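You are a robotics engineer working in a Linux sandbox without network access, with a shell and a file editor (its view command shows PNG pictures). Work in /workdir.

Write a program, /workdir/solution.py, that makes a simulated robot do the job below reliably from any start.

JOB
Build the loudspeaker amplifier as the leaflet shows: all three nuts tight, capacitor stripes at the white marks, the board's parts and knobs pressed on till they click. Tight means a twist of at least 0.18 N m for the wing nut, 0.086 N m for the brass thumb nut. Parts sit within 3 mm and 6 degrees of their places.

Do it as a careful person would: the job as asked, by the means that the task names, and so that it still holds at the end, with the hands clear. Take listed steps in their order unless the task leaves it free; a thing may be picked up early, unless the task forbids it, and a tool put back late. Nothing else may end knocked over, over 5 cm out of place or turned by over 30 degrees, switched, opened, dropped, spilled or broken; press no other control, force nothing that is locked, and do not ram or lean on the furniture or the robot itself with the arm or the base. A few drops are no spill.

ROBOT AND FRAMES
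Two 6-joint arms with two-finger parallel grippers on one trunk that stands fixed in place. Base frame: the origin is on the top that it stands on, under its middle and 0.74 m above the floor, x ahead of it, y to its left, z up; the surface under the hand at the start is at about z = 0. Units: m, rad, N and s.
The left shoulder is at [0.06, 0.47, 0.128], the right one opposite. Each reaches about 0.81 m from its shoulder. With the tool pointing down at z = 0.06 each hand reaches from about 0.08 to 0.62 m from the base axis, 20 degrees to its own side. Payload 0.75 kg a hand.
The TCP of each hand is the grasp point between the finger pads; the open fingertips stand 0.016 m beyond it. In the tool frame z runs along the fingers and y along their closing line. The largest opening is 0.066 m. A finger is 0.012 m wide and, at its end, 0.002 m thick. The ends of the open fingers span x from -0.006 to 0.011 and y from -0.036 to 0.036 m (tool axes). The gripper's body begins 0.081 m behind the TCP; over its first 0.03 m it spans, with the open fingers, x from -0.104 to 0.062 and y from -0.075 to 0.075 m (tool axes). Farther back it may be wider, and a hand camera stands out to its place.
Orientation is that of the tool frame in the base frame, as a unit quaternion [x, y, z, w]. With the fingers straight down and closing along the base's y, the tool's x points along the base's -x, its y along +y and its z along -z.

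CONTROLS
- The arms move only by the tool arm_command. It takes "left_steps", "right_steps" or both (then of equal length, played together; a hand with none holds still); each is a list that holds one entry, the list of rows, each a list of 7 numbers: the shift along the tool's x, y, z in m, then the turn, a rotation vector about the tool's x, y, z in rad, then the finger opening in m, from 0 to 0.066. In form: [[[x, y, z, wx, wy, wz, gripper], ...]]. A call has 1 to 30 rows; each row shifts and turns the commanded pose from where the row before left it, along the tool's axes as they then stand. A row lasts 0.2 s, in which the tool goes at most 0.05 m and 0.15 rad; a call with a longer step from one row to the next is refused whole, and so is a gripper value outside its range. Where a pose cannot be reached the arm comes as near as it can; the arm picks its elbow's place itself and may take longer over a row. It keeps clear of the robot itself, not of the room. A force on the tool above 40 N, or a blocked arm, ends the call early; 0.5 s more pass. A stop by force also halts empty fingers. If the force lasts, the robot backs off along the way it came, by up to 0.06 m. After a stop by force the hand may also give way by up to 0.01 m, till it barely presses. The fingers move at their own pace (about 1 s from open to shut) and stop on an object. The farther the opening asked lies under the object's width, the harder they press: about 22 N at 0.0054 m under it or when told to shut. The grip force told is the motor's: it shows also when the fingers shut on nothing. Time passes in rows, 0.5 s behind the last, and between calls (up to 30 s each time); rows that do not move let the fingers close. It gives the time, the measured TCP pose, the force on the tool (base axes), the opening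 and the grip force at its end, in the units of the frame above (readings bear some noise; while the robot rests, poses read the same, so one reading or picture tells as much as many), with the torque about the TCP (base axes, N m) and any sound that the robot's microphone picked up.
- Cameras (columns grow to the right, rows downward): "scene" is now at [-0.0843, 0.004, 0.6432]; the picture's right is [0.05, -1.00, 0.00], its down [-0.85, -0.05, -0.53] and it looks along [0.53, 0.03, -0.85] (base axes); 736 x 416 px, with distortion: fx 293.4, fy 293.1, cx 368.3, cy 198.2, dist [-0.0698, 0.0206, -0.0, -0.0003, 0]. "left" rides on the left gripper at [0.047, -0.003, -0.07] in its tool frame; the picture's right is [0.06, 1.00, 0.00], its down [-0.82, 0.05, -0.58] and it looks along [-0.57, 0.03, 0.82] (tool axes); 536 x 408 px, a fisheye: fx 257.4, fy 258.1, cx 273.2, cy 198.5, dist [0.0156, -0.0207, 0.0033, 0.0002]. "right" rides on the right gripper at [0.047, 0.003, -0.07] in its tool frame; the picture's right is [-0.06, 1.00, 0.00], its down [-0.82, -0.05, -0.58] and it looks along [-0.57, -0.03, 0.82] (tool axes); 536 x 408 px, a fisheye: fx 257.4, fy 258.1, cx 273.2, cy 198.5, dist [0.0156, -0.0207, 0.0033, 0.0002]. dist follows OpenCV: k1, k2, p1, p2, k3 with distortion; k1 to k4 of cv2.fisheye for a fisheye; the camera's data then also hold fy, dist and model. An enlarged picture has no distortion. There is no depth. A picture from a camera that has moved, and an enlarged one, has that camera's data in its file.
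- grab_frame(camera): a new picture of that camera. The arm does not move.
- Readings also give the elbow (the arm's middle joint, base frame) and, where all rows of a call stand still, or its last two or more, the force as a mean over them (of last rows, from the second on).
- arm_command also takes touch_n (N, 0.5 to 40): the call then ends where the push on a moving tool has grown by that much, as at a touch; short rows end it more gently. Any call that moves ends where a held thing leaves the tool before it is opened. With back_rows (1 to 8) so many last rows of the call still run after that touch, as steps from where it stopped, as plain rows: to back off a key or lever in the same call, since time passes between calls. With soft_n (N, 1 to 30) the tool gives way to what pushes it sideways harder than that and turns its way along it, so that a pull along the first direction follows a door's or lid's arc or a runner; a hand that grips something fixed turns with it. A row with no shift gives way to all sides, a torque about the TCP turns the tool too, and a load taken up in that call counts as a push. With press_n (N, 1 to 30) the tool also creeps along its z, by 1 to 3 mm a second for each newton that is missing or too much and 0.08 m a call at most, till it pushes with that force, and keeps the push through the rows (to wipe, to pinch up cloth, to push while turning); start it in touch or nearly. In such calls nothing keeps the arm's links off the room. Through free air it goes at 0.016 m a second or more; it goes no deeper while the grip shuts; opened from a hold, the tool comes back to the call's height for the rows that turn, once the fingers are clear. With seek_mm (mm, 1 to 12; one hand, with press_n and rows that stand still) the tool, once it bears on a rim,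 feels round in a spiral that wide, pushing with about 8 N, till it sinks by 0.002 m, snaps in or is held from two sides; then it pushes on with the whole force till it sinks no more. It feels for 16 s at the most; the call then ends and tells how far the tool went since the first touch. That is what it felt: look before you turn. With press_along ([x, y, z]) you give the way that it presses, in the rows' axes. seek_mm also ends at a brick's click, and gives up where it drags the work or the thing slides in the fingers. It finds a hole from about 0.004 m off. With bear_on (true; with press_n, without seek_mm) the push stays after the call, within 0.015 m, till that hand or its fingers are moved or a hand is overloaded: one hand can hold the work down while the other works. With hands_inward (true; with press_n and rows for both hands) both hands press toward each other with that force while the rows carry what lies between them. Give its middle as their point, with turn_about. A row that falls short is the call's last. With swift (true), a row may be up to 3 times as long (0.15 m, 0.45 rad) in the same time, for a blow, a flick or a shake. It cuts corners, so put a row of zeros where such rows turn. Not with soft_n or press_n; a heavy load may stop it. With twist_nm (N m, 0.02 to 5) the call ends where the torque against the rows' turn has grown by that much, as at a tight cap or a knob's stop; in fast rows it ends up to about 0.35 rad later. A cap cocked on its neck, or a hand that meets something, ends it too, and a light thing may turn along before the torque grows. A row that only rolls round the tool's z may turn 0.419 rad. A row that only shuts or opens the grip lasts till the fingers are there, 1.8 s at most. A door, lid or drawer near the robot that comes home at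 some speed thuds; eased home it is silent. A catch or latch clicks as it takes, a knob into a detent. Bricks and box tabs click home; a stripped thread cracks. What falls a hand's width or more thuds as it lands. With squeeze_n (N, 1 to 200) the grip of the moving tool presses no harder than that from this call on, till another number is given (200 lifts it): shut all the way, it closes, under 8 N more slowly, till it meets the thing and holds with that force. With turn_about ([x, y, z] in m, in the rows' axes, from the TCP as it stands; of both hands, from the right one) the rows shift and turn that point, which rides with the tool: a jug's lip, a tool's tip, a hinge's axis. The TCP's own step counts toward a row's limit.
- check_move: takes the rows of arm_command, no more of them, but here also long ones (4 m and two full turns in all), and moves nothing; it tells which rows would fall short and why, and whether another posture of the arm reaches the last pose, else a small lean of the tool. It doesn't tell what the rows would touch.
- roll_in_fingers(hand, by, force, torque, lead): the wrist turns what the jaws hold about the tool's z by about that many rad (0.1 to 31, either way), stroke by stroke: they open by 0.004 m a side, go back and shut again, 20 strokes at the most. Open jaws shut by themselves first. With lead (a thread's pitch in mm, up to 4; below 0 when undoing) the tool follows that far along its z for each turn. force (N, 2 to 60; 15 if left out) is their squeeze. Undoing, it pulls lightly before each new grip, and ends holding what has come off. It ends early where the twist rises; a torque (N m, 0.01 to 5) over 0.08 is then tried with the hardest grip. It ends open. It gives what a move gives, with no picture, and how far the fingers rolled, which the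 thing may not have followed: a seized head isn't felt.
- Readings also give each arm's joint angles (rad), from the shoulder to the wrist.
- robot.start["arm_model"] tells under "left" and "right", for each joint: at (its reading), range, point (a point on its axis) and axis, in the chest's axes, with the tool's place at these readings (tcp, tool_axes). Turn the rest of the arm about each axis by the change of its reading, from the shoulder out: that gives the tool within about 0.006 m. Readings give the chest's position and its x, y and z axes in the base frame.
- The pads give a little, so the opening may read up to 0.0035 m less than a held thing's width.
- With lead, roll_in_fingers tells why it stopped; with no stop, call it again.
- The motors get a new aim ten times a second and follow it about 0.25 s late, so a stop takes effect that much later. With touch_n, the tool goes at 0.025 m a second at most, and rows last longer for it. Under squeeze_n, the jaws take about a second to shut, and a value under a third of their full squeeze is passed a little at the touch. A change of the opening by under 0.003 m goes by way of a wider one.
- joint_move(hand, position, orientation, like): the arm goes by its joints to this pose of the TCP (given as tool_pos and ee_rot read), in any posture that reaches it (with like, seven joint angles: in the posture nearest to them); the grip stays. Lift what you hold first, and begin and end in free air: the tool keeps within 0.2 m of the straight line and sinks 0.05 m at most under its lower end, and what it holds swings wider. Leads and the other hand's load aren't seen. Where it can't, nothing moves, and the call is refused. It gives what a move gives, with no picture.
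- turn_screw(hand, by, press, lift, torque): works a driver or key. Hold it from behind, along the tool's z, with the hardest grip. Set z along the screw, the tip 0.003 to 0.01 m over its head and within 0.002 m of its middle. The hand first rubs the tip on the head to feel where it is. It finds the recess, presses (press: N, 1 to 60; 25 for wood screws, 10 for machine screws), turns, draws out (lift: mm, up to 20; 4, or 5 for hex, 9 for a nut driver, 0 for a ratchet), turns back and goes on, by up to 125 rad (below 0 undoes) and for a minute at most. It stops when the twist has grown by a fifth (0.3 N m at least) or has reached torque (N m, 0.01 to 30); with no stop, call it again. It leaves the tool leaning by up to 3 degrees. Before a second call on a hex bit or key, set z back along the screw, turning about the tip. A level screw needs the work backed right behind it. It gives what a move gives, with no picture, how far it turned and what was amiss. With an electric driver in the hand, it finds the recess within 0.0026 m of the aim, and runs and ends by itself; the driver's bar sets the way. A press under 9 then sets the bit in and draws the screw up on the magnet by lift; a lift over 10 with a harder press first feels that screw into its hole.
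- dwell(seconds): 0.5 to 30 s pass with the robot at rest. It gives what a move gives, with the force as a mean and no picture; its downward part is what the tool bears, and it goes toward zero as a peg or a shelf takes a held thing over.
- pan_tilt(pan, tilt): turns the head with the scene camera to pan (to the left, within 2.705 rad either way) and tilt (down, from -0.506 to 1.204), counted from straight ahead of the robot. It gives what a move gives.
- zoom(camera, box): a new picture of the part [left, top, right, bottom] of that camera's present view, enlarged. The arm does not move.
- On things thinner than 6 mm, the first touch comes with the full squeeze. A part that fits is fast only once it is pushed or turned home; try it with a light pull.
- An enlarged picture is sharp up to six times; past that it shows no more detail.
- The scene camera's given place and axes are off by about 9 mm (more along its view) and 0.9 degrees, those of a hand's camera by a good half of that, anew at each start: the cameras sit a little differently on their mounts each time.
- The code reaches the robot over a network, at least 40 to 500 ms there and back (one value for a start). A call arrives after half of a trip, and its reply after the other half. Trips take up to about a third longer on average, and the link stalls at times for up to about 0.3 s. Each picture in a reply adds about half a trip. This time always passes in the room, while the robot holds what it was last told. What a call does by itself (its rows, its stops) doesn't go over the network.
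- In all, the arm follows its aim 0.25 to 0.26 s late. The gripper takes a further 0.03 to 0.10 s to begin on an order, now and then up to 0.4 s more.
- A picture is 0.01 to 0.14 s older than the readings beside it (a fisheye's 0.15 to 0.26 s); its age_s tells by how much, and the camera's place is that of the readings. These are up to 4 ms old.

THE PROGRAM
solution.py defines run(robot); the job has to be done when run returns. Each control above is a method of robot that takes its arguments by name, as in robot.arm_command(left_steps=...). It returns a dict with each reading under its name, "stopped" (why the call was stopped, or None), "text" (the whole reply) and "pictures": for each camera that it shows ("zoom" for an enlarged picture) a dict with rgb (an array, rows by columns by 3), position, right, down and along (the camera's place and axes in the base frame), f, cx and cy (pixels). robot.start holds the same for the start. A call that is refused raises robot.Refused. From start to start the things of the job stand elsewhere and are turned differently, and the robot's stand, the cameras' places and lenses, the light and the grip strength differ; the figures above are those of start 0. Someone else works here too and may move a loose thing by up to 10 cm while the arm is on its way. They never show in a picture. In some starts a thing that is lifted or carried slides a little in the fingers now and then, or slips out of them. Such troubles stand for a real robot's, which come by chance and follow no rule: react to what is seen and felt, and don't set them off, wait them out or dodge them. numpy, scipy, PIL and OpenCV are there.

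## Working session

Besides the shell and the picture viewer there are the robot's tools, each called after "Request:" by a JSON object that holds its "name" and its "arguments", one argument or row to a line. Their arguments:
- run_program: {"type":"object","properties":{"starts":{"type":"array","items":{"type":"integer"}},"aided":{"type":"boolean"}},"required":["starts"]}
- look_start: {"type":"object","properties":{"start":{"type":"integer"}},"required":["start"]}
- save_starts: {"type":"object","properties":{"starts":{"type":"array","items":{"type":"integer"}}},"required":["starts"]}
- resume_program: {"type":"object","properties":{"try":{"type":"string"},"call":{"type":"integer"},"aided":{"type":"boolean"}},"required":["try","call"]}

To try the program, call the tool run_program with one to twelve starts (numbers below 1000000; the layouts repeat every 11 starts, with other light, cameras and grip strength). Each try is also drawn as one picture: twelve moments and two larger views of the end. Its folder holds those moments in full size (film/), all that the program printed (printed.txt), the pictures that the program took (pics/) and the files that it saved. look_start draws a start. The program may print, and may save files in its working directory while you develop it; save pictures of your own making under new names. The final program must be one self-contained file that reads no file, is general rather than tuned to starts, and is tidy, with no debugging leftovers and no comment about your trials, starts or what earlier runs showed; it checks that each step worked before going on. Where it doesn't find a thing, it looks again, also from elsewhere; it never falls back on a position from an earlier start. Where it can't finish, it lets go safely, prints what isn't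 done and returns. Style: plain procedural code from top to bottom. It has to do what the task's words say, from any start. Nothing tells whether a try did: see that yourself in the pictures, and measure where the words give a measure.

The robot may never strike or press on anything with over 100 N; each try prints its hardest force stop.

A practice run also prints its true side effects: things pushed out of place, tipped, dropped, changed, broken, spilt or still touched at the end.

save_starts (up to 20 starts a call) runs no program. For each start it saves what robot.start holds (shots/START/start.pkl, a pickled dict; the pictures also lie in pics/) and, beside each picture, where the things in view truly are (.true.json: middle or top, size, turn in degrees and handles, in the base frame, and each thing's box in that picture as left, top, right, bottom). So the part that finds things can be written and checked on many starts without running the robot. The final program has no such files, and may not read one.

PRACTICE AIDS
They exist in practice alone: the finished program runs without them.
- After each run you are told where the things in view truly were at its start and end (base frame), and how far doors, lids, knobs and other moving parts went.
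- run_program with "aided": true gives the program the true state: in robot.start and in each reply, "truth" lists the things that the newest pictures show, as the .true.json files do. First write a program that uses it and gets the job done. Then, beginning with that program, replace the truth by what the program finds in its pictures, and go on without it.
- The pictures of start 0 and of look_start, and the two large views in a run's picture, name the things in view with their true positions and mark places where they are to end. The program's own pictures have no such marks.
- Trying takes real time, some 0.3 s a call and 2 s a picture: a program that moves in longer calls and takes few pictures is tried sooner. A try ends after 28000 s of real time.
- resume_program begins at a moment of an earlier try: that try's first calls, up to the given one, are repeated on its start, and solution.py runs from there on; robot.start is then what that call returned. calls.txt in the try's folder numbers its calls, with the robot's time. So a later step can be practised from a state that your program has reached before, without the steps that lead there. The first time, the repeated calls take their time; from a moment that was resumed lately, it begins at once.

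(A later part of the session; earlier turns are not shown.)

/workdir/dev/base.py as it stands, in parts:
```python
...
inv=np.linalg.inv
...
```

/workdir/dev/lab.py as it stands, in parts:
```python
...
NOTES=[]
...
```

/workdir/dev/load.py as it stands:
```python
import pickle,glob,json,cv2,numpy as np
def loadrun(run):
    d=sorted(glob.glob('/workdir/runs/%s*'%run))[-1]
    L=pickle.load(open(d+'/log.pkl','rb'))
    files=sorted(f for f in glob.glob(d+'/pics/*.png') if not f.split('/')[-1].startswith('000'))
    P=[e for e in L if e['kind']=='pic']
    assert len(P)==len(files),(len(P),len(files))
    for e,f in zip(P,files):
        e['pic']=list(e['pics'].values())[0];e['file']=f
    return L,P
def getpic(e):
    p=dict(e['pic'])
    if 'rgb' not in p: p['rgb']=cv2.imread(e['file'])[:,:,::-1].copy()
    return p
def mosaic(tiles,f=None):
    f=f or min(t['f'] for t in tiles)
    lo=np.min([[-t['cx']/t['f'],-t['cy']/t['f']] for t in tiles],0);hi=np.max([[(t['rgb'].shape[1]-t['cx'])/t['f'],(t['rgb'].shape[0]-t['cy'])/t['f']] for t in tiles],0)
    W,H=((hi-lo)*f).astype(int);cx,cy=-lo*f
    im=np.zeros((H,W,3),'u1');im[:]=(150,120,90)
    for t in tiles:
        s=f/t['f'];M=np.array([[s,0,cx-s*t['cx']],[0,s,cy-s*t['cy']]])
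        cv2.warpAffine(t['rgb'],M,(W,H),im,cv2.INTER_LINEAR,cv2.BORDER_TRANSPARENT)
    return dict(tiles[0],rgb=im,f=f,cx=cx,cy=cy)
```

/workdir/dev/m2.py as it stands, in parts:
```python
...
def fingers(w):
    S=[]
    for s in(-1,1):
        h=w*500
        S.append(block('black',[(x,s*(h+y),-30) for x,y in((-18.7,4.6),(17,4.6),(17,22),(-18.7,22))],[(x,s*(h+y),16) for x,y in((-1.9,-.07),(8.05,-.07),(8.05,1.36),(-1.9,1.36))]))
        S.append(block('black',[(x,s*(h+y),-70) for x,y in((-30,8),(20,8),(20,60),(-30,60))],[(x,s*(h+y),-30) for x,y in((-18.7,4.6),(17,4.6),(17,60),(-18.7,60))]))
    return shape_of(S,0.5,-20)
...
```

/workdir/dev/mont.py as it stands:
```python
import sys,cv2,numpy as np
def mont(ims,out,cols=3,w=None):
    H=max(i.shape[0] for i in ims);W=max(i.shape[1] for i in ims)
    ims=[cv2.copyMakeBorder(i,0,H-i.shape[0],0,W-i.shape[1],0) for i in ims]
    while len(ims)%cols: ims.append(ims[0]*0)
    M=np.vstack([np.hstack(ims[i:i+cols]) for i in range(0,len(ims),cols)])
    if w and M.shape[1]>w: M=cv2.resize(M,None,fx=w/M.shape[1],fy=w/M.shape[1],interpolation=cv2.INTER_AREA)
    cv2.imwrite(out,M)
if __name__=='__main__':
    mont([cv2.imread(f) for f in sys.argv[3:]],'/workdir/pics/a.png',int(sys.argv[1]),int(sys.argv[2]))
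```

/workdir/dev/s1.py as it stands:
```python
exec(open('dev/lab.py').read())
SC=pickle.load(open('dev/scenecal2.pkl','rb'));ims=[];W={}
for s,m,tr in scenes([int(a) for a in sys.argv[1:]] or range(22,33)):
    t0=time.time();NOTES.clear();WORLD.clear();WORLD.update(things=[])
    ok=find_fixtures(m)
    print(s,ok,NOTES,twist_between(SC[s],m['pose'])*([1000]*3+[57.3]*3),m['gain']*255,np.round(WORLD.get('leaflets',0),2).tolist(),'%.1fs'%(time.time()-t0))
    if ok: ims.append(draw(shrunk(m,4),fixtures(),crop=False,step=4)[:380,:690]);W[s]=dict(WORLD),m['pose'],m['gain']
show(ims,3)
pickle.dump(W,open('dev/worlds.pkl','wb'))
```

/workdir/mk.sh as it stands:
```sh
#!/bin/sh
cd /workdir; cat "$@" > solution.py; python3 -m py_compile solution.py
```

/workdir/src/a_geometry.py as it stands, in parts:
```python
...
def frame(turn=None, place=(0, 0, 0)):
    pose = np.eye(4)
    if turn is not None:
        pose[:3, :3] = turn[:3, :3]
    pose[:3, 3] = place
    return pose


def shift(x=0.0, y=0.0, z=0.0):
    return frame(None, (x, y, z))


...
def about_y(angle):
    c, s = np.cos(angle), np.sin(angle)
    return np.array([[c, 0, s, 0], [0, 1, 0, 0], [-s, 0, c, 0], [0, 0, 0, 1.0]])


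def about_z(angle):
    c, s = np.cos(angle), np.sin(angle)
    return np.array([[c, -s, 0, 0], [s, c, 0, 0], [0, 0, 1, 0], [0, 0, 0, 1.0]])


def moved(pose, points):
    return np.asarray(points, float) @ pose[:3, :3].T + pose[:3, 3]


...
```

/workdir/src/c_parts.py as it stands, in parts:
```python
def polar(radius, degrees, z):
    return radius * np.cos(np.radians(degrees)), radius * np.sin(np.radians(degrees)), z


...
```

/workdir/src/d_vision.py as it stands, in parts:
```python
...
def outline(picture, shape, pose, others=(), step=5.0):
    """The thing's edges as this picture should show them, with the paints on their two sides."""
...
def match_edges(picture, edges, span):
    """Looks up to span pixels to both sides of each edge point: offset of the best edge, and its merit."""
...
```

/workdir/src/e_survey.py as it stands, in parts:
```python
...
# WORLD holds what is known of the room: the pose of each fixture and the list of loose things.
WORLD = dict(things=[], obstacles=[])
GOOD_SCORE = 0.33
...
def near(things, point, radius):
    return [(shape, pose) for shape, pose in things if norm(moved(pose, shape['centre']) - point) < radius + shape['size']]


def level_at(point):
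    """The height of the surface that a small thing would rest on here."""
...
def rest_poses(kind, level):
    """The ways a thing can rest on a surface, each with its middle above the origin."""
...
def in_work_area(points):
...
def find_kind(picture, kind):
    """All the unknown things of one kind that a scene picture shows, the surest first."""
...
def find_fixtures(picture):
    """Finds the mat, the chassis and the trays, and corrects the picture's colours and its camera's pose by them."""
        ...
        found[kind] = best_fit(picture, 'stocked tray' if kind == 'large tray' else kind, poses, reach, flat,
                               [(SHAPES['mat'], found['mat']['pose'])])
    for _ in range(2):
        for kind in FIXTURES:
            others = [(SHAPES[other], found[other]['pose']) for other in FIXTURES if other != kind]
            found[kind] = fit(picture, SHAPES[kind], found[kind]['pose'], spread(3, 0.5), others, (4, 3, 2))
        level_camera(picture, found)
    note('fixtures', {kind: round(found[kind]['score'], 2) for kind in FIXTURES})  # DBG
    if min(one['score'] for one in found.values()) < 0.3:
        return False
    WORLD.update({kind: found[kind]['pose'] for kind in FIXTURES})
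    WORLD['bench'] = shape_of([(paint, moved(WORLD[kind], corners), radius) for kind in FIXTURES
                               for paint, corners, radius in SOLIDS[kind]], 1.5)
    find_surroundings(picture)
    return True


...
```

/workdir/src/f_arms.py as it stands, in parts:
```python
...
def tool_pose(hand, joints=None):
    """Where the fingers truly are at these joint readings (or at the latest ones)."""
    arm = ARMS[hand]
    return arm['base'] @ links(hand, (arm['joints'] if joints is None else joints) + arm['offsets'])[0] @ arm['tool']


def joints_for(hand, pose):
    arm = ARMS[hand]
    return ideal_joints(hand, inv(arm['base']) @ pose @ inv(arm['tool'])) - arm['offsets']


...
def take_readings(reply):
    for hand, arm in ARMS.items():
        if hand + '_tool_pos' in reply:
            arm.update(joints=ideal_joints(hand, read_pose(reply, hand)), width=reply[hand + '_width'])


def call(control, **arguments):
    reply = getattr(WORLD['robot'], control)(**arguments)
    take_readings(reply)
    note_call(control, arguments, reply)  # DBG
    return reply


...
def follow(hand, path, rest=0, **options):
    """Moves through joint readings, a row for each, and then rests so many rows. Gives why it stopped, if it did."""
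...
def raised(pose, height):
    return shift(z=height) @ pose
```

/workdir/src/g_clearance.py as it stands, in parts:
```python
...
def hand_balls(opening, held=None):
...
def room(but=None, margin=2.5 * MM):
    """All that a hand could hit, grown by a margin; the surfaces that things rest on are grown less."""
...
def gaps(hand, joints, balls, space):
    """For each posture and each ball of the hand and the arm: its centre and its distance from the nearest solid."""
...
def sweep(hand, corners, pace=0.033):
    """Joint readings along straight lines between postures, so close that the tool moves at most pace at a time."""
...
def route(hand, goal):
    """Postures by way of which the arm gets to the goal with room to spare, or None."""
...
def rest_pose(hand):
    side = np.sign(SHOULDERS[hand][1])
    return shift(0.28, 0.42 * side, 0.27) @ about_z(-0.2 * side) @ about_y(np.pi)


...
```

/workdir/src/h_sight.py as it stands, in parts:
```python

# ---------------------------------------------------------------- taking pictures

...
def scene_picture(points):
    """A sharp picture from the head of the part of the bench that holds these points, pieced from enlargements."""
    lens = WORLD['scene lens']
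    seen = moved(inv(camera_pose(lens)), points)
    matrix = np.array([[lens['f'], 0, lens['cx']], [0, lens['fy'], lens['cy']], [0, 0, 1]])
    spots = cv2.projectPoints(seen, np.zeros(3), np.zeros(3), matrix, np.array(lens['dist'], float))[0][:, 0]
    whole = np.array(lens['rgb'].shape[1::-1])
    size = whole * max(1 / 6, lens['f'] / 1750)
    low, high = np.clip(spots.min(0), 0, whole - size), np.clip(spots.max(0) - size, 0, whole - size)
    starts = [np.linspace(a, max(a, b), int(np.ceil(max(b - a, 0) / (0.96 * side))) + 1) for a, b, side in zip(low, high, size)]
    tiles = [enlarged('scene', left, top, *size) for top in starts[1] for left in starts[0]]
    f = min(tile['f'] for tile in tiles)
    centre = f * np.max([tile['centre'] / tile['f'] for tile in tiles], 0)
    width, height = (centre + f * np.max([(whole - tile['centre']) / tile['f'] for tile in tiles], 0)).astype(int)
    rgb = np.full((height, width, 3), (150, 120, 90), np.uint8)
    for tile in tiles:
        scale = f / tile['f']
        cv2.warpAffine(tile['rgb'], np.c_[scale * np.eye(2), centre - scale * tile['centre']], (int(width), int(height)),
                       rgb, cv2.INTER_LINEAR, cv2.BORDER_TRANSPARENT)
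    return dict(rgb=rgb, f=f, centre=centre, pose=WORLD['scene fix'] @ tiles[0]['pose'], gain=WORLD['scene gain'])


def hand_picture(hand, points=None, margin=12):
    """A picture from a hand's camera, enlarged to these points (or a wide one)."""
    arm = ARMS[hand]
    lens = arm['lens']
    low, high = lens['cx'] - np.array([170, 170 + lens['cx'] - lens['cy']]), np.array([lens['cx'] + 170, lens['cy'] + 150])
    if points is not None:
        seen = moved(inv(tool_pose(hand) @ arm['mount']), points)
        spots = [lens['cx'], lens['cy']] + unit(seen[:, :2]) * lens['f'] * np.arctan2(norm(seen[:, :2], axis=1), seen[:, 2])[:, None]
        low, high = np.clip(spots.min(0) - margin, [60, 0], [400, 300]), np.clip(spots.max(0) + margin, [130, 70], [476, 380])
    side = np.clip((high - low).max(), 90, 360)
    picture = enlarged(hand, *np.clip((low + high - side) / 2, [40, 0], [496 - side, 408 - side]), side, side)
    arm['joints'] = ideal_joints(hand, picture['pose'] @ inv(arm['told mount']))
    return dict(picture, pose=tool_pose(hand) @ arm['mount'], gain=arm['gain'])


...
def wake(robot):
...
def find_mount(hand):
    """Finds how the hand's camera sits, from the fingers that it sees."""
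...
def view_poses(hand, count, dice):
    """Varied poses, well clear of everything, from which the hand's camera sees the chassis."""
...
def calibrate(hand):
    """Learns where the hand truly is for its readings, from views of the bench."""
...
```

```bash
cd /workdir && time python3 dev/s1.py | cut -c1-200; ls runs; df -h /workdir | tail -1
```

```text
22 True [('fixtures', {'mat': 0.7, 'chassis': 0.69, 'small tray': 0.86, 'large tray': 0.42})] [-5.195 -7.723  1.621  0.037  0.042 -0.166] [1.389 1.252 1.122] [[0.53, -0.08, 0.35], [0.5, -0.83, -0.4]] 
23 True [('fixtures', {'mat': 0.85, 'chassis': 0.75, 'small tray': 0.76, 'large tray': 0.32})] [-19.698   3.472   1.695   0.004   0.017  -0.318] [1.349 1.199 1.062] [[0.5, -0.23, 0.21], [0.49, -0.82, 
24 True [('fixtures', {'mat': 0.85, 'chassis': 0.66, 'small tray': 0.82, 'large tray': 0.62})] [ 8.21   9.189  1.071  0.038  0.027 -0.756] [0.893 0.911 0.911] [[0.54, -0.17, 0.27], [0.52, -0.82, -0.39
25 True [('fixtures', {'mat': 0.8, 'chassis': 0.69, 'small tray': 0.75, 'large tray': 0.47})] [2.932 4.512 1.568 0.02  0.013 0.337] [1.159 1.096 0.974] [[0.51, -0.14, 0.29], [0.51, -0.82, -0.38]] 3.6s
26 True [('fixtures', {'mat': 0.87, 'chassis': 0.66, 'small tray': 0.93, 'large tray': 0.55})] [ 1.162 -2.701  0.403  0.013 -0.016  0.794] [1.189 1.189 1.15 ] [[0.5, -0.11, 0.32], [0.51, -0.77, -0.34]
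27 True [('fixtures', {'mat': 0.71, 'chassis': 0.61, 'small tray': 0.79, 'large tray': 0.63})] [ 1.164  7.832  1.496 -0.004 -0.061  0.399] [0.929 0.954 0.954] [[0.53, -0.15, 0.29], [0.51, -0.81, -0.38
28 True [('fixtures', {'mat': 0.87, 'chassis': 0.63, 'small tray': 0.87, 'large tray': 0.42})] [ -4.711 -10.117   0.833  -0.028  -0.002  -0.432] [0.911 0.905 0.935] [[0.53, -0.27, 0.17], [0.5, -0.84, 
29 True [('fixtures', {'mat': 0.8, 'chassis': 0.66, 'small tray': 0.84, 'large tray': 0.3})] [15.955  1.353  1.233  0.01   0.018  0.423] [1.055 1.087 1.113] [[0.54, -0.17, 0.26], [0.52, -0.82, -0.39]]
30 True [('fixtures', {'mat': 0.75, 'chassis': 0.63, 'small tray': 0.93, 'large tray': 0.71})] [1.292 0.149 0.62  0.016 0.038 0.062] [0.866 0.871 0.84 ] [[0.53, -0.22, 0.21], [0.51, -0.82, -0.39]] 6.0
31 True [('fixtures', {'mat': 0.68, 'chassis': 0.66, 'small tray': 0.8, 'large tray': 0.37})] [10.577  9.346  3.756 -0.113  0.32  -0.273] [1.275 1.199 1.087] [[0.51, -0.14, 0.3], [0.52, -0.72, -0.28]]
32 True [('fixtures', {'mat': 0.79, 'chassis': 0.66, 'small tray': 0.74, 'large tray': 0.38})] [4.997 1.984 1.478 0.039 0.016 0.064] [1.131 1.091 1.062] [[0.51, -0.11, 0.32], [0.51, -0.82, -0.39]] 6.0
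002_start9
003_start0
004_start10
005_start1
005_start10
005_start21
006_start10
007_start10
008_start0
009_start0
010_start22
010_start23
010_start24
010_start25
010_start26
010_start27
010_start28
010_start29
010_start30
010_start31
010_start32
011_start1
/dev/vda        252G  2.0G   80G   3% /
real	1m4.607s
user	1m2.812s
sys	0m15.947s
```

```bash
cd /workdir && cat > dev/dbg.py <<'EOF'

# ---- development helpers (never part of the final file)
import pickle, time, os, copy
np.set_printoptions(precision=2, suppress=True, linewidth=200)
DBG = dict(calls=0, pics=0, time=0.0, t0=time.time(), truth=None)
def _txt(a):
    if isinstance(a, (float, np.floating)): return '%.3g' % a
    return str(a)
def note(*a):
    with open('notes.txt', 'a') as f: f.write('[%d p%d %.0fs] ' % (DBG['calls'], DBG['pics'], DBG['time']) + ' '.join(_txt(x) for x in a) + '\n')
def _dump(x):
    with open('log.pkl', 'ab') as f: pickle.dump(x, f)
def note_call(control, arguments, reply):
    DBG['calls'] += 1; DBG['time'] = reply.get('time', DBG['time']); DBG['pics'] += len(reply.get('pictures') or {})
    if reply.get('truth') is not None: DBG['truth'] = reply['truth']
    _dump(dict(what='call', n=DBG['calls'], pic=DBG['pics'], control=control, arguments=arguments,
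               reply={k: v for k, v in reply.items() if k != 'pictures' and (k != 'truth' or reply.get('pictures'))},
               tools={h: tool_pose(h) for h in ARMS}))
def _state(full=False):
    arms = {h: {k: v for k, v in a.items() if full or k not in ('lens', 'views')} for h, a in ARMS.items()}
    world = {k: v for k, v in WORLD.items() if k != 'robot' and (full or k not in ('scene lens', 'bench', 'obstacles'))}
    if full:
        for d, k in [(a, 'lens') for a in arms.values()] + [(world, 'scene lens')]:
            if k in d: d[k] = dict(d[k], rgb=np.zeros(d[k]['rgb'].shape[:2] + (0,), 'u1'))
    return world, arms
def note_picture(tag, picture):
    _dump(dict(what='picture', tag=tag, n=DBG['calls'], pic=DBG['pics'], picture={k: v for k, v in picture.items() if k != 'rgb'}, state=_state()))
def checkpoint(tag=''):
    with open('state_%04d.pkl' % DBG['calls'], 'wb') as f: pickle.dump((_state(True), DBG['calls']), f)
    note('CHECKPOINT', tag)
def restore(robot, path):
    (world, arms), DBG['calls'] = pickle.load(open(path, 'rb'))
    WORLD.update(world, robot=robot); ARMS.update(arms); take_readings(robot.start)
def note_fit(tag, picture, things, others=()):
    im = np.ascontiguousarray(picture['rgb'][:, :, ::-1])
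    for i, (s, T) in enumerate(things):
        e = outline(picture, s, T, [t for j, t in enumerate(things) if j != i] + list(others), 6)
        if len(e['spot']) == 0: continue
        off, m = match_edges(picture, e, 2)
        for p, a, b in zip(e['spot'], off, m):
            cv2.circle(im, tuple(int(v) for v in p * 8), 7, (0, 255, 0) if abs(a) < 1 and b > 0.3 else (255, 0, 255), -1, cv2.LINE_AA, 3)
    cv2.putText(im, '%d %s' % (DBG['calls'], tag), (4, 18), 0, 0.6, (0, 255, 255), 2)
    os.makedirs('fits', exist_ok=True)
    cv2.imwrite('fits/%04d_%s.jpg' % (DBG['calls'], tag.replace(' ', '_')), im)
EOF
python3 - <<'EOF'
import re
p='/workdir/src/h_sight.py';s=open(p).read()
s=s.replace("""    return dict(picture, pose=tool_pose(hand) @ arm['mount'], gain=arm['gain'])
""","""    picture.update(pose=tool_pose(hand) @ arm['mount'], gain=arm['gain'])
    note_picture(hand, picture)  # DBG
    return picture
""")
s+='''

# ---------------------------------------------------------------- looking over the bench

def bench_picture():
    return scene_picture([(x, y, 0) for x in (-0.05, 0.3, 0.66) for y in (-0.42, 0.58)])


def survey():
    """Takes the arms out of the way and finds the fixtures and the parts from the head."""
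    for hand, arm in ARMS.items():
        follow(hand, sweep(hand, [arm['joints'], joints_for(hand, rest_pose(hand))]), 2)
    for pan, tilt in ((0.0, 1.0), (0.15, 0.9), (-0.1, 1.1)):
        call('pan_tilt', pan=pan, tilt=tilt)
        WORLD.update({'scene lens': call('grab_frame', camera='scene')['pictures']['scene'],
                      'scene fix': np.eye(4), 'scene gain': np.full(3, 1 / 255, np.float32)})
        picture = bench_picture()
        told = picture['pose']
        if find_fixtures(picture):
            WORLD.update({'scene fix': picture['pose'] @ inv(told), 'scene gain': picture['gain']})
            for kind, (count, _, _) in PARTS.items():
                poses = [one['pose'] for one in find_kind(picture, kind)] + [None] * count
                WORLD['things'] += [dict(kind=kind, pose=pose, done=False) for pose in poses[:count]]
            return
    raise RuntimeError('the chassis and the trays are not to be seen')
'''
open(p,'w').write(s)
p='/workdir/src/g_clearance.py';s=open(p).read()
s=s.replace("shift(0.28, 0.42 * side, 0.27) @ about_z(-0.2 * side) @ about_y(np.pi)","shift(0.28, 0.43 * side, 0.31) @ about_y(np.pi)")
open(p,'w').write(s)
p='/workdir/src/e_survey.py';s=open(p).read()
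s=s.replace("if min(one['score'] for one in found.values()) < 0.3:","if min(one['score'] for one in found.values()) < 0.18 or found['chassis']['score'] < 0.35:")
open(p,'w').write(s)
EOF
cat > dev/r1.py <<'EOF'

def run(robot):
    wake(robot)
    survey()
    checkpoint('surveyed')
    for hand in ARMS:
        find_mount(hand)
        calibrate(hand)
    checkpoint('calibrated')
EOF
cat > dev/fake.py <<'EOF'
exec(open('dev/lab.py').read())
def note_call(*a): pass
def note_picture(*a): pass
def note_fit(*a): pass
def checkpoint(*a): pass
def ideal_arms():
    for hand in SHOULDERS:
        m=frame(np.array([[0.06*(1 if hand=='left' else -1),1,0],[-0.82,0.05*(1 if hand=='left' else -1),-0.58],[-0.57,0.03*(1 if hand=='left' else -1),0.82]]).T,(0.047,0,-0.07));u,_,v=np.linalg.svd(m[:3,:3]);m[:3,:3]=u@v
        ARMS[hand]={'mount':m,'told mount':m,'base':np.eye(4),'offsets':np.zeros(6),'tool':np.eye(4),'way':np.zeros(6),'opening':WIDEST,'width':WIDEST,'held':None,'views':[]}
        ARMS[hand]['joints']=joints_for(hand,rest_pose(hand))
def layouts(S=range(22,33)):
    W=pickle.load(open('dev/worlds.pkl','rb'));T=pickle.load(open('dev/things.pkl','rb'))
    for s in S:
        WORLD.clear();WORLD.update(W[s][0]);WORLD['things']=T[s];ideal_arms();yield s
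EOF
cat > dev/t1.py <<'EOF'
exec(open('dev/fake.py').read())
for s in layouts():
    o=[]
    for hand in ARMS:
        t0=time.time();NOTES.clear()
        P=view_poses(hand,9,np.random.default_rng(0));n=0
        g=gaps(hand,ARMS[hand]['joints'][None],hand_balls(WIDEST),room())[1].min()
        for p in list(P)+[rest_pose(hand)]:
            w=route(hand,joints_for(hand,p));n+=len(sweep(hand,w));ARMS[hand]['joints']=w[-1]
        o.append('%s rest gap %.0f %d rows %.1fs %s'%(hand,g*1e3,n,time.time()-t0,[x[2:] for x in NOTES if x[2]!=2 or x[3]<0]))
    print(s,'wall %.2f'%WORLD['wall'],*o)
EOF
python3 dev/t1.py 2>&1 | sed 's/np.float[0-9]*//g' | cut -c1-330
```

```text
22 wall 0.57 left rest gap 33 146 rows 0.2s [] right rest gap 58 144 rows 0.2s [(4, (1.7))]
23 wall 0.58 left rest gap 42 157 rows 0.3s [(4, (1.4)), (4, (9.0))] right rest gap 58 151 rows 0.3s [(4, (3.5))]
24 wall 0.58 left rest gap 46 139 rows 0.2s [] right rest gap 58 154 rows 0.2s [(4, (13.8))]
25 wall 0.58 left rest gap 49 138 rows 0.2s [] right rest gap 58 135 rows 0.2s []
26 wall 0.63 left rest gap 58 165 rows 0.2s [] right rest gap 58 125 rows 0.2s []
27 wall 0.59 left rest gap 53 172 rows 0.4s [(4, (0.7))] right rest gap 58 145 rows 0.2s []
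28 wall 0.56 left rest gap 28 141 rows 0.3s [(4, (0.2))] right rest gap 58 151 rows 0.5s [(4, (0.3))]
29 wall 0.58 left rest gap 46 154 rows 0.3s [] right rest gap 58 158 rows 0.2s []
30 wall 0.58 left rest gap 43 139 rows 0.3s [(4, (4.9))] right rest gap 58 131 rows 0.3s []
31 wall 0.68 left rest gap 58 155 rows 0.3s [(4, (2.4))] right rest gap 58 139 rows 0.2s []
32 wall 0.58 left rest gap 44 151 rows 0.2s [(4, (4.0))] right rest gap 58 153 rows 0.2s []
```

```bash
cd /workdir && ./mk.sh src/*.py dev/dbg.py dev/r1.py
```

```text
(no output)
```

Request:
{"name": "run_program", "arguments": {
  "starts": [22,25,31],
  "aided": true
}}

```text
start 22: the program ran to its end; ended at 152 s after 72 calls; force stops 0; side effects: none; picture: runs/012_start22/film.png
truly, at the start (base frame, m): amplifier chassis middle [0.375, -0.003, 0.028], turned -1.0 degrees; rubber pad middle [0.374, 0.428, 0.022], turned -67.0 degrees; ring transformer middle [0.454, 0.132, 0.015], turned 179.0 degrees; clamp disc middle [0.412, 0.34, 0.022], turned -67.0 degrees; green amplifier board middle [0.224, 0.225, 0.024], turned -133.0 degrees; white spacer middle [0.391, 0.108, 0.006], turned -73.0 degrees; white spacer middle [0.367, -0.101, 0.006], turned 85.0 degrees; white spacer middle [0.398, -0.182, 0.02], turned -150.0 degrees; white spacer middle [0.53, -0.193, 0.006], turned 69.0 degrees; wing nut middle [0.275, -0.247, 0.023], turned -90.0 degrees; brass thumb nut middle [0.278, -0.121, 0.021], turned -94.0 degrees; blue filter capacitor middle [0.465, -0.152, 0.011], turned 89.0 degrees; brass thumb nut middle [0.275, -0.195, 0.021], turned -90.0 degrees; blue filter capacitor middle [0.493, -0.21, 0.018], turned -150.0 degrees; black heat sink middle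 [0.163, -0.329, 0.007], turned -100.0 degrees; red tone card middle [0.365, -0.156, 0.025], turned -90.0 degrees
truly, at the end (base frame, m): amplifier chassis middle [0.375, -0.003, 0.028], turned -1.0 degrees; rubber pad middle [0.374, 0.428, 0.022], turned -67.0 degrees; ring transformer middle [0.454, 0.132, 0.015], turned 179.0 degrees; clamp disc middle [0.412, 0.34, 0.022], turned -67.0 degrees; green amplifier board middle [0.224, 0.225, 0.024], turned -133.0 degrees; white spacer middle [0.391, 0.108, 0.006], turned -73.0 degrees; white spacer middle [0.367, -0.101, 0.006], turned 85.0 degrees; white spacer middle [0.398, -0.182, 0.02], turned -150.0 degrees; white spacer middle [0.53, -0.193, 0.006], turned 69.0 degrees; wing nut middle [0.275, -0.247, 0.023], turned -90.0 degrees; brass thumb nut middle [0.278, -0.121, 0.021], turned -94.0 degrees; blue filter capacitor middle [0.465, -0.152, 0.011], turned 89.0 degrees; brass thumb nut middle [0.275, -0.195, 0.021], turned -90.0 degrees; blue filter capacitor middle [0.493, -0.21, 0.018], turned -150.0 degrees; black heat sink middle [0.163, -0.329, 0.007], turned -100.0 degrees; red tone card middle [0.365, -0.156, 0.025], turned -90.0 degrees

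start 25: the program ran to its end; ended at 184 s after 73 calls; force stops 0; side effects: none; picture: runs/012_start25/film.png
truly, at the start (base frame, m): amplifier chassis middle [0.305, 0.057, 0.028], turned -85.0 degrees; rubber pad middle [0.443, 0.358, 0.022], turned -90.0 degrees; ring transformer middle [0.585, 0.399, 0.015], turned 93.0 degrees; clamp disc middle [0.443, 0.262, 0.022], turned -90.0 degrees; green amplifier board middle [0.226, 0.304, 0.03], turned -107.0 degrees; white spacer middle [0.469, 0.025, 0.006], turned -175.0 degrees; white spacer middle [0.421, -0.031, 0.006], turned -16.0 degrees; white spacer middle [0.514, -0.327, 0.006], turned -118.0 degrees; white spacer middle [0.181, -0.047, 0.006], turned 84.0 degrees; wing nut middle [0.18, -0.274, 0.009], turned -180.0 degrees; brass thumb nut middle [0.093, -0.046, 0.007], turned -11.0 degrees; blue filter capacitor middle [0.41, -0.143, 0.026], turned -90.0 degrees; brass thumb nut middle [0.275, -0.184, 0.021], turned -22.0 degrees; blue filter capacitor middle [0.41, -0.195, 0.026], turned -90.0 degrees; black heat sink middle [0.123, -0.144, 0.007], turned 105.0 degrees; red tone card middle [0.365, -0.156, 0.025], turned -90.0 degrees
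truly, at the end (base frame, m): amplifier chassis middle [0.305, 0.057, 0.028], turned -85.0 degrees; rubber pad middle [0.443, 0.358, 0.022], turned -90.0 degrees; ring transformer middle [0.585, 0.399, 0.015], turned 93.0 degrees; clamp disc middle [0.443, 0.262, 0.022], turned -90.0 degrees; green amplifier board middle [0.226, 0.304, 0.03], turned -107.0 degrees; white spacer middle [0.469, 0.025, 0.006], turned -175.0 degrees; white spacer middle [0.421, -0.031, 0.006], turned -16.0 degrees; white spacer middle [0.514, -0.327, 0.006], turned -118.0 degrees; white spacer middle [0.181, -0.047, 0.006], turned 84.0 degrees; wing nut middle [0.18, -0.274, 0.009], turned -180.0 degrees; brass thumb nut middle [0.093, -0.046, 0.007], turned -11.0 degrees; blue filter capacitor middle [0.41, -0.143, 0.026], turned -90.0 degrees; brass thumb nut middle [0.275, -0.184, 0.021], turned -22.0 degrees; blue filter capacitor middle [0.41, -0.195, 0.026], turned -90.0 degrees; black heat sink middle [0.123, -0.144, 0.007], turned 105.0 degrees; red tone card middle [0.365, -0.156, 0.025], turned -90.0 degrees

start 31: the program ran to its end; ended at 175 s after 74 calls; force stops 0; side effects: none; picture: runs/012_start31/film.png
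truly, at the start (base frame, m): amplifier chassis middle [0.288, 0.147, 0.028], turned -91.0 degrees; rubber pad middle [0.416, 0.519, 0.022], turned -82.0 degrees; ring transformer middle [0.608, 0.489, 0.015], turned -31.0 degrees; clamp disc middle [0.429, 0.424, 0.022], turned -82.0 degrees; green amplifier board middle [0.251, 0.449, 0.029], turned -82.0 degrees; white spacer middle [0.119, -0.17, 0.006], turned 27.0 degrees; white spacer middle [0.215, -0.036, 0.02], turned 89.0 degrees; white spacer middle [0.058, 0.066, 0.006], turned 73.0 degrees; white spacer middle [0.188, 0.187, 0.006], turned 55.0 degrees; wing nut middle [0.236, -0.243, 0.009], turned -150.0 degrees; brass thumb nut middle [0.234, -0.07, 0.021], turned -47.0 degrees; blue filter capacitor middle [0.41, -0.043, 0.026], turned -90.0 degrees; brass thumb nut middle [0.165, -0.099, 0.007], turned 66.0 degrees; blue filter capacitor middle [0.41, -0.095, 0.026], turned -90.0 degrees; black heat sink middle [0.446, 0.21, 0.007], turned -158.0 degrees; red tone card middle [0.365, -0.056, 0.025], turned -90.0 degrees
truly, at the end (base frame, m): amplifier chassis middle [0.288, 0.147, 0.028], turned -91.0 degrees; rubber pad middle [0.416, 0.519, 0.022], turned -82.0 degrees; ring transformer middle [0.608, 0.489, 0.015], turned -31.0 degrees; clamp disc middle [0.429, 0.424, 0.022], turned -82.0 degrees; green amplifier board middle [0.251, 0.449, 0.029], turned -82.0 degrees; white spacer middle [0.119, -0.17, 0.006], turned 27.0 degrees; white spacer middle [0.215, -0.036, 0.02], turned 89.0 degrees; white spacer middle [0.058, 0.066, 0.006], turned 73.0 degrees; white spacer middle [0.188, 0.187, 0.006], turned 55.0 degrees; wing nut middle [0.236, -0.243, 0.009], turned -150.0 degrees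; brass thumb nut middle [0.234, -0.07, 0.021], turned -47.0 degrees; blue filter capacitor middle [0.41, -0.043, 0.026], turned -90.0 degrees; brass thumb nut middle [0.165, -0.099, 0.007], turned 66.0 degrees; blue filter capacitor middle [0.41, -0.095, 0.026], turned -90.0 degrees; black heat sink middle [0.446, 0.21, 0.007], turned -158.0 degrees; red tone card middle [0.365, -0.056, 0.025], turned -90.0 degrees
```

```bash
cd /workdir; cat runs/012_start22/notes.txt | cut -c1-150; grep -E "view|mount|arm" runs/012_start31/notes.txt; ls runs/012_start22; tail -3 runs/012_start22/calls.txt | cut -c1-200; head -3 runs/012_start22/calls.txt | cut -c1-200
```

```text
[24 p21 9s] fixtures {'mat': 0.71, 'chassis': 0.77, 'small tray': 0.86, 'large tray': 0.42}
[24 p21 9s] find board [0.72]
[24 p21 9s] find transformer [0.7]
[24 p21 9s] find capacitor [0.84, 0.67]
[24 p21 9s] find card [0.76, 0.03]
[24 p21 9s] find fuse [0.79, 0.06]
[24 p21 9s] find thumb nut [0.67, 0.78]
[24 p21 9s] find red knob [0.89]
[24 p21 9s] find pad [0.01, 0.0, 0.01, 0.86, 0.07, 0.09, 0.04, 0.14, 0.05]
[24 p21 9s] find sink [0.0, 0.01, 0.0, 0.03, 0.01, 0.07, 0.07, 0.06, 0.76, 0.07, 0.03]
[24 p21 9s] find black knob [0.08, 0.04, 0.05, 0.07, 0.06, 0.02, 0.06, 0.93, 0.93, 0.59, 0.33, 0.08, 0.11]
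[24 p21 9s] find disc [0.27, 0.16, 0.2, 0.68, 0.01, 0.12]
[24 p21 9s] find spacer [0.41, 0.89, 0.63, 0.89, 0.83, 0.28, 0.1, 0.01, 0.47]
[24 p21 9s] find wing nut [0.25, 0.21, 0.75, 0.27, 0.28]
[24 p21 9s] CHECKPOINT surveyed
[28 p23 46s] mount left 0.87 [-0.2 -0.3 -1.4 -5.3 -0.2 -1.2]
[29 p23 49s] route left 2 11.7
[31 p24 54s] view left 0.66 [ -3.4  -4.1  -2.1  40.8   9.8 -46.5]
[31 p24 54s] route left 2 5.2
[33 p25 59s] route left 2 18.7
[35 p26 62s] view left 0.69 [-0.2  1.3  2.9 -4.6  5.8 -1. ]
[35 p26 62s] route left 2 33
[37 p27 67s] view left 0.73 [ 1.7  1.2 -0.5 -5.   3.  -6.3]
[37 p27 67s] route left 2 17.7
[39 p28 74s] view left 0.64 [ -0.5  -0.4  -1.3 -10.3  -1.3  -1.2]
[39 p28 74s] route left 2 13
[41 p29 80s] view left 0.81 [ 0.8 -0.1  0.1 -6.1  3.5 -3.3]
[41 p29 80s] route left 2 30.2
[43 p30 84s] view left 0.76 [ 0.4  1.   0.3 -2.6  1.6 -3.1]
[43 p30 84s] route left 2 31.9
[45 p31 88s] view left 0.64 [ 0.6 -1.5 -3.  -8.9  1.9 -3.7]
[45 p31 88s] route left 2 13.9
[47 p32 92s] view left 0.8 [ -0.8  -0.5   0.3  -1.4 -10.8  -1.4]
[47 p32 92s] arm left [ -3.   4.  -3. -19.  20.  63.] [1.15 1.05 0.93]
[51 p34 97s] mount right 0.89 [ 1.6 -4.1  1.8 -1.4  8.  -5.1]
[52 p34 99s] route left 2 18.8
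[54 p34 107s] route right 2 18.4
[56 p35 113s] route right 2 19.9
[58 p36 118s] view right 0.61 [ -6.3  -7.1  -3.9  15.   -6.4 -54.8]
[58 p36 118s] route right 2 31
[60 p37 122s] view right 0.77 [ -1.   -2.    4.2  -4.9 -15.5  -8.3]
[60 p37 122s] route right 2 32.3
[62 p38 126s] view right 0.63 [-1.4  0.2 -0.4 -8.1  2.   0.4]
[62 p38 126s] route right 2 16.2
[64 p39 132s] view right 0.65 [ 2.1  1.5 -1.9  3.8  3.6 -1.2]
[64 p39 132s] route right 2 31.6
[66 p40 139s] view right 0.66 [-0.1 -0.8  0.1  0.1  1.8  3.6]
[66 p40 139s] route right 2 38
[68 p41 142s] view right 0.77 [ -0.6   2.2   0.3 -12.9  -6.5  -2.7]
[68 p41 142s] route right 4 2.6
[70 p42 147s] view right 0.62 [-0.1  0.8  0.2 -7.5  6.7  2.4]
[70 p42 147s] route right 2 10.3
[72 p43 151s] view right 0.66 [ 1.1  0.8  0.2 -3.7  2.  -3.3]
[72 p43 151s] arm right [ -4.  -2.   9. -20. -17.  63.] [1.61 1.46 1.34]
[72 p43 151s] CHECKPOINT calibrated
[28 p23 52s] mount left 0.74 [-1.3 -4.  -3.  -1.8  0.6 -2.5]
[31 p24 60s] view left 0.61 [  4.    3.4   2.9 -37.9  38.6  30.9]
[34 p25 71s] view left 0.61 [ -7.3  -4.4  -7.3  10.8  46.7 -28.9]
[36 p26 77s] view left 0.68 [ 1.  -1.8 -0.9 13.8  1.2  5. ]
[38 p27 83s] view left 0.57 [-0.3 -1.9  1.2  9.9 14.3  3.8]
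[40 p28 89s] view left 0.72 [ 1.2  2.2  0.7 -9.   3.4  4.4]
[43 p29 100s] view left 0.57 [ 2.  -1.3 -1.1  8.9  4.1 -1.7]
[45 p30 104s] view left 0.77 [ 2.  -0.4  0.3 -3.4  7.3 -8.2]
[47 p31 108s] view left 0.73 [ 1.5  0.4 -1.4 -3.8  6.3 -4.4]
[49 p32 112s] view left 0.58 [ -0.5   0.3   2.1   0.3 -15.9  -4.2]
[49 p32 112s] arm left [-16.   1.  -5.  30.  -1. -90.] [1.07 1.04 0.99]
[53 p34 118s] mount right 0.64 [-2.  -4.2  1.2  1.4 -0.2  7.8]
[58 p35 135s] view right 0.67 [  5.9   9.5  -3.2   6.4 -37.1 -16.1]
[60 p36 139s] view right 0.68 [-1.6  0.4  2.6  4.9 -3.1  0.5]
[62 p37 146s] view right 0.71 [ -1.8   0.3  -1.6  -0.9 -10.2   3.8]
[64 p38 150s] view right 0.75 [ 0.4 -0.9 -1.1  2.  11.6  0.4]
[66 p39 156s] view right 0.66 [-1.3 -0.2  2.  -2.2 -3.1 -1.1]
[68 p40 160s] view right 0.62 [ 0.7 -0.6 -0.7  6.6  1.9  0.3]
[70 p41 166s] view right 0.73 [ 0.6 -0.6 -0.2  5.   7.2  0.3]
[72 p42 170s] view right 0.79 [ 1.4 -1.3 -1.   5.8  1.1  2.2]
[74 p43 175s] view right 0.69 [-1.9  0.7  0.4 -7.7 -8.8 -3.6]
[74 p43 175s] arm right [  6.   0.   7. -27. -48.  14.] [1.45 1.32 1.18]
calls.txt
film
film.png
log.pkl
notes.txt
pics
printed.txt
solution.py
state_0024.pkl
state_0072.pkl
70 147.4 s zoom
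71 151.3 s arm_command
72 151.5 s zoom
1 4.2 s arm_command
2 7.2 s arm_command
3 8.6 s pan_tilt
```

```bash
cd /workdir
cat > src/i_plan.py <<'EOF'


# ---------------------------------------------------------------- choosing a hand, a grip and a place

# In the leaflet's order: what carries the part, its seats there, and how far above a seat it meets its guide (mm).
STEPS = {
    'pad': ('chassis', [(*BOLT, PLATE)], 49),
    'transformer': ('chassis', [(*BOLT, 9)], 46),
    'disc': ('chassis', [(*BOLT, 39)], 16),
    'wing nut': ('chassis', [(*BOLT, 42)], 13),
    'spacer': ('chassis', [(BOARD_MIDDLE + x, y, PLATE) for x, y in STUDS], 24),
    'board': ('chassis', [(BOARD_MIDDLE, 0, 20)], 12),
    'thumb nut': ('board', [(x, y, 0) for x, y in STUDS[:2]], 10),
    'capacitor': ('board', CAPACITOR_SEATS, 6),
    'fuse': ('board', [FUSE_SEAT], 6),
    'card': ('board', [CARD_SEAT], 6),
    'sink': ('board', [SINK_SEAT], 6),
    'red knob': ('board', KNOB_SEATS[:1], 8),
    'black knob': ('board', KNOB_SEATS[1:], 8),
}

# Where the pads hold a part, its widths for closing lines spaced evenly round it, and how low the fingertips may reach (mm).
GRIPS = {
    'pad': ((0, 0, 0), [56], (-1.2, 0.5)),
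    'transformer': ((0, 0, 14), [58.5], (2,)),
    'disc': ((0, 0, 0), [44], (-1.2, 0.5)),
    'wing nut': ((0, 0, 9), [13, 32] * 2, (1.2,)),
    'spacer': ((0, 0, 6.5), [12], (1.2,)),
    'board': ((-2, 2, 9), [21.7, 15.5] * 2, (4,)),
    'thumb nut': ((0, 0, 8.5), [16], (2,)),
    'capacitor': ((0, 0, 17), [22] * 12, (2,)),
    'fuse': ((0, 0, 7), [4.7, 18.8] * 2, (1.2,)),
    'card': ((0, 0, 16), [5.6, 38] * 2, (2,)),
    'sink': ((0, 0, 17), [14, 36] * 2, (2,)),
    'red knob': ((0, 0, 8.5), [17.7], (2,)),
    'black knob': ((0, 0, 8.5), [17.7], (2,)),
}
NUTS = ('wing nut', 'thumb nut')
PAD_POINT = np.array([3, 0, 12]) * MM
HOVER = 0.03
PLAY = 0.009


def carrier_pose(kind):
    if STEPS[kind][0] == 'chassis':
        return WORLD['chassis']
    return next(thing['pose'] for thing in WORLD['things'] if thing['kind'] == 'board')


def free_seats(kind):
    """The seats for this kind that are still empty, in the frame of what carries them."""
    taken = [thing['seat'] for thing in WORLD['things'] if thing['kind'] == kind and thing['done']]
    return [shift(*np.array(place) * MM) for place in STEPS[kind][1]
            if all(norm(seat[:2, 3] - np.array(place[:2]) * MM) > MM for seat in taken)]


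def grasps(kind):
    """The ways to hold a part: the tool's poses in the part's frame, and the widths between the fingers."""
    point, widths, floors = GRIPS[kind]
    poses, spans = [], []
    for index, pitch, floor in ((i, p, f) for i in range(len(widths)) for p in np.radians(np.arange(-180, 180, 5)) for f in floors):
        pose = about_y(np.pi + pitch) @ shift(*-PAD_POINT)
        tips = moved(pose, [(-1.9 * MM, 0, 0.016), (8.05 * MM, 0, 0.016)]) / MM + [0, 0, point[2]]
        depth = max(widths[(index + len(widths) // 4) % len(widths)] / 2 - 0.8, 0)
        back = -np.sign(np.sin(pitch)) * min(0, depth - (-np.sign(np.sin(pitch)) * tips[:, 0]).max())
        up = max(0, floor - tips[:, 2].min()) - max(0, tips[:, 2].max() + 1 - SHAPES[kind]['high'][2] / MM) * (abs(pitch) > 1.6)
        poses.append(shift(*np.array(point) * MM) @ about_z(2 * np.pi * index / len(widths)) @ shift(back * MM, 0, up * MM) @ pose)
        spans.append(widths[index] * MM)
    return np.array(poses), np.array(spans)


def reach_costs(hand, poses, holds, rise=HOVER):
    """How awkward each grasp of a part in each pose is for an arm, the room left aside; infinite where it can't be done."""
    upright = np.einsum('pk,gkc->pgc', poses[:, 2, :3], holds[:, :3, :3])
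    where = np.nonzero((abs(upright[..., 1]) < 0.3) & (upright[..., 2] < 0) & (upright[..., 0] > -0.86) & (upright[..., 0] < 0.72))
    tools = poses[where[0]] @ holds[where[1]]
    cost = 0.4 * upright[where][:, 0] ** 2 + 10 * upright[where][:, 1] ** 2
    for height in (0, rise):
        joints = joints_for(hand, raised(tools, height)) + ARMS[hand]['offsets']
        spare = np.minimum(joints - JOINTS_LOW, JOINTS_HIGH - joints)
        cost += np.where(spare.min(1) > 0, 3 * (np.maximum(0.25 - spare, 0) ** 2).sum(1), np.inf)
    costs = np.full(upright.shape[:2], np.inf, np.float32)
    costs[where] = cost + 0.03 * joints[:, 3] ** 2 + 0.005 * joints[:, 5] ** 2
    return costs


def mind_room(hand, costs, poses, holds, openings, space, rise=HOVER):
    """Adds to the costs of grasps for lack of room."""
    for opening in set(openings):
        where = np.nonzero(np.isfinite(costs) & (openings == opening))
        if len(where[0]):
            tools, balls = poses[where[0]] @ holds[where[1]], hand_balls(min(opening, WIDEST))
            gap = np.minimum(*(gaps(hand, joints_for(hand, raised(tools, height)), balls, space)[1] for height in (0, rise)))
            body = np.minimum(gap[:, :len(BODY_BALLS)].min(1), gap[:, len(balls):].min(1))
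            beside = gap[:, :len(balls)][:, balls[:, 2] < 0.005].min(1)
            costs[where] += np.where(gap.min(1) > 0, np.maximum(1 - body / 0.012, 0) + 0.4 * np.maximum(1 - beside / 0.005, 0), np.inf)


def resting_places(kind, space):
    """Poses in which a part can be set down for a new grip, on free and level spots that both arms get near."""
    size = SHAPES[kind]['size']
    spots = np.mgrid[0.06:0.5:0.015, -0.26:0.36:0.015, 0:1].reshape(3, -1).T
    ring = np.array([polar(size + 0.004, degrees, 0) for degrees in range(0, 360, 45)])
    spots = spots[in_work_area(spots)]
    spots[:, 2] = [level_at(spot) for spot in spots]
    probes = spots + [0, 0, 0.002]
    clear = np.maximum((np.einsum('spc,nc->nsp', space['normal'][:, 2:], probes) - space['offset'][:, 2:]).max(2),
                       norm(probes[:, None, :2] - space['middle'][:, :2], axis=2) - space['radius'])
    clear = np.where(space['offset'][:, 1] > probes[:, 2:], clear, 1.0).min(1) - size
    strain = np.max([norm((spots - shoulder)[:, :2], axis=1) for shoulder in SHOULDERS.values()], 0)
    merit = np.minimum(clear, 0.03) - 0.3 * np.maximum(strain - 0.54, 0) + 0.1 * np.minimum(norm(spots[:, :2], axis=1), 0.22)
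    chosen = []
    for index in np.argsort(-merit):
        if clear[index] > 0.006 and len(chosen) < 14 and all(norm(spots[index] - spot) > 0.04 for spot in chosen):
            if all(abs(level_at(point) - spots[index, 2]) < MM for point in spots[index] + ring):
                chosen.append(spots[index])
    ways = [way @ spin for way in rest_poses(kind, 0.0) if way[2, 2] > -0.5
            for spin in (spins(kind) if way[2, 2] > 0.5 and PARTS[kind][2] != 1 else [np.eye(4)])]
    return np.array([shift(*spot) @ way for spot in chosen for way in ways]).reshape(-1, 4, 4)


def spins(kind):
    """The turns about its axis that leave a part looking the same."""
    count = PARTS[kind][2] or 24
    return [about_z(2 * np.pi * index / count) for index in range(count)]


def seat_costs(hand, kind, goals, holds, openings, space):
    """How awkward each grasp is for putting the part on each seat."""
    lean = np.arccos(np.clip(-holds[:, 2, 2], -1, 1))
    entry = STEPS[kind][2] * MM
    goals = raised(goals, entry / 2 if kind in NUTS else 0.002 if kind in ('pad', 'disc') else 0.0)
    costs = reach_costs(hand, goals, holds, entry + 0.02) + (25 * lean if kind in NUTS else 1.5 * lean ** 2).astype(np.float32)
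    mind_room(hand, costs, goals, holds, openings, space, entry + 0.02)
    return costs


def plan(thing):
    """The next move for a part: straight to a seat, or to a resting place from which it gets there in the fewest moves."""
    kind, pose, space = thing['kind'], thing['pose'], room(thing)
    holds, widths = grasps(kind)
    rolled = about_z(np.arctan2(pose[2, 1], pose[2, 0]) if len(set(widths)) == 1 and abs(pose[2, 2]) < 0.7 else 0.0)
    if kind == 'capacitor':
        holds, starts = rolled @ holds, pose[None]
    else:
        ends = [np.eye(4)] + [shift(z=0.012) @ about_y(np.pi)] * (kind == 'spacer' and abs(pose[2, 2]) < 0.7)
        starts = np.array([pose @ rolled @ end @ spin for end in ends for spin in spins(kind)])
    seats = [seat @ spin for seat in free_seats(kind) for spin in spins(kind)]
    goals = carrier_pose(kind) @ np.array(seats)
    rests = resting_places(kind, space) @ (inv(rolled) if kind == 'capacitor' else np.eye(4))
    taking, seating, resting = [], [], []
    for hand in ARMS:
        taking.append(reach_costs(hand, starts, holds))
        mind_room(hand, taking[-1], starts, holds, widths + PLAY, space)
        seating.append(seat_costs(hand, kind, goals, holds, widths + 0.7 * PLAY, space))
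        resting.append(reach_costs(hand, rests, holds))
    taking, seating, resting = np.array(taking), np.array(seating), np.array(resting)
    checked = np.zeros(len(rests), bool)
    for _ in range(40):
        onward, ahead = seating.min(1), np.full(len(rests), np.inf, np.float32)
        for _ in range(3 if len(rests) else 0):
            ahead = np.minimum(ahead, 1.5 + (resting + onward[:, None]).min((0, 2)))
            onward = np.minimum(onward, (resting + ahead[:, None]).min(1))
        total = taking + onward[:, None]
        arm, start, hold = np.unravel_index(total.argmin(), total.shape)
        if np.isinf(total.min()):
            break
        move = dict(hand=list(ARMS)[arm], cost=float(total.min()), width=widths[hold], start=starts[start], hold=holds[hold])
        if seating[arm, :, hold].min() <= onward[arm, hold]:
            return dict(move, seat=seats[seating[arm, :, hold].argmin()], goal=goals[seating[arm, :, hold].argmin()])
        rest = (resting[arm, :, hold] + ahead).argmin()
        if checked[rest]:
            return dict(move, seat=None, goal=rests[rest])
        alike = np.nonzero(norm(rests[:, :3, 3] - rests[rest, :3, 3], axis=1) + norm(rests[:, :3, 2] - rests[rest, :3, 2], axis=1) < 0.001)[0]
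        alike = alike if len(holds) < 200 else [rest]
        for hand, costs in zip(ARMS, resting):
            part = costs[alike]
            mind_room(hand, part, rests[alike], holds, widths + PLAY, space)
            costs[alike] = part
        checked[alike] = True
    return dict(cost=np.inf)
EOF
cat > dev/t2.py <<'EOF'
exec(open('dev/fake.py').read())
def tilt(T): return int(round(np.degrees(np.arcsin(T[2,0]))))
for s in layouts([int(a) for a in sys.argv[1:]] or range(22,33)):
    o=[];t0=time.time();hops=0
    for kind in STEPS:
        while free_seats(kind):
            todo=[t for t in WORLD['things'] if t['kind']==kind and not t['done']]
            moves=[plan(t) for t in todo];i=int(np.argmin([m['cost'] for m in moves]));t=todo[i];m=moves[i];txt='%s(%.1f)'%(kind[:6],m['cost'])
            for k in range(5):
                if np.isinf(m['cost']): txt+=' FAIL';m=dict(seat=free_seats(kind)[0]);t['pose']=carrier_pose(kind)@m['seat'];break
                hops+=1;txt+=' %s%d>%d'%(m['hand'][0].upper(),tilt(m['start']@m['hold']),tilt(m['goal']@m['hold']));t['pose']=m['goal']
                if m['seat'] is not None: break
                txt+='@%d,%d%s'%(*(m['goal'][:2,3]*100),'' if m['goal'][2,2]>0.5 else 'ly');m=plan(t)
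            t['done']=True;t['seat']=m['seat'] if m.get('seat') is not None else free_seats(kind)[0];o.append(txt)
    print(s,'%.0fs %d hops |'%(time.time()-t0,hops),' | '.join(o),flush=True)
EOF
python3 dev/t2.py 22 23
```

```text
Traceback (most recent call last):
  File "/workdir/dev/t2.py", line 8, in <module>
    moves=[plan(t) for t in todo];i=int(np.argmin([m['cost'] for m in moves]));t=todo[i];m=moves[i];txt='%s(%.1f)'%(kind[:6],m['cost'])
           ~~~~^^^
  File "/workdir/src/i_plan.py", line 146, in plan
    ends = [np.eye(4)] + [shift(z=0.012) @ about_y(np.pi)] * (kind == 'spacer' and abs(pose[2, 2]) < 0.7)
                         ~~~~~~~~~~~~~~~~~~~~~~~~~~~~~~~~~~^~~~~~~~~~~~~~~~~~~~~~~~~~~~~~~~~~~~~~~~~~~~~~
TypeError: can't multiply sequence by non-int of type 'numpy.bool'
```

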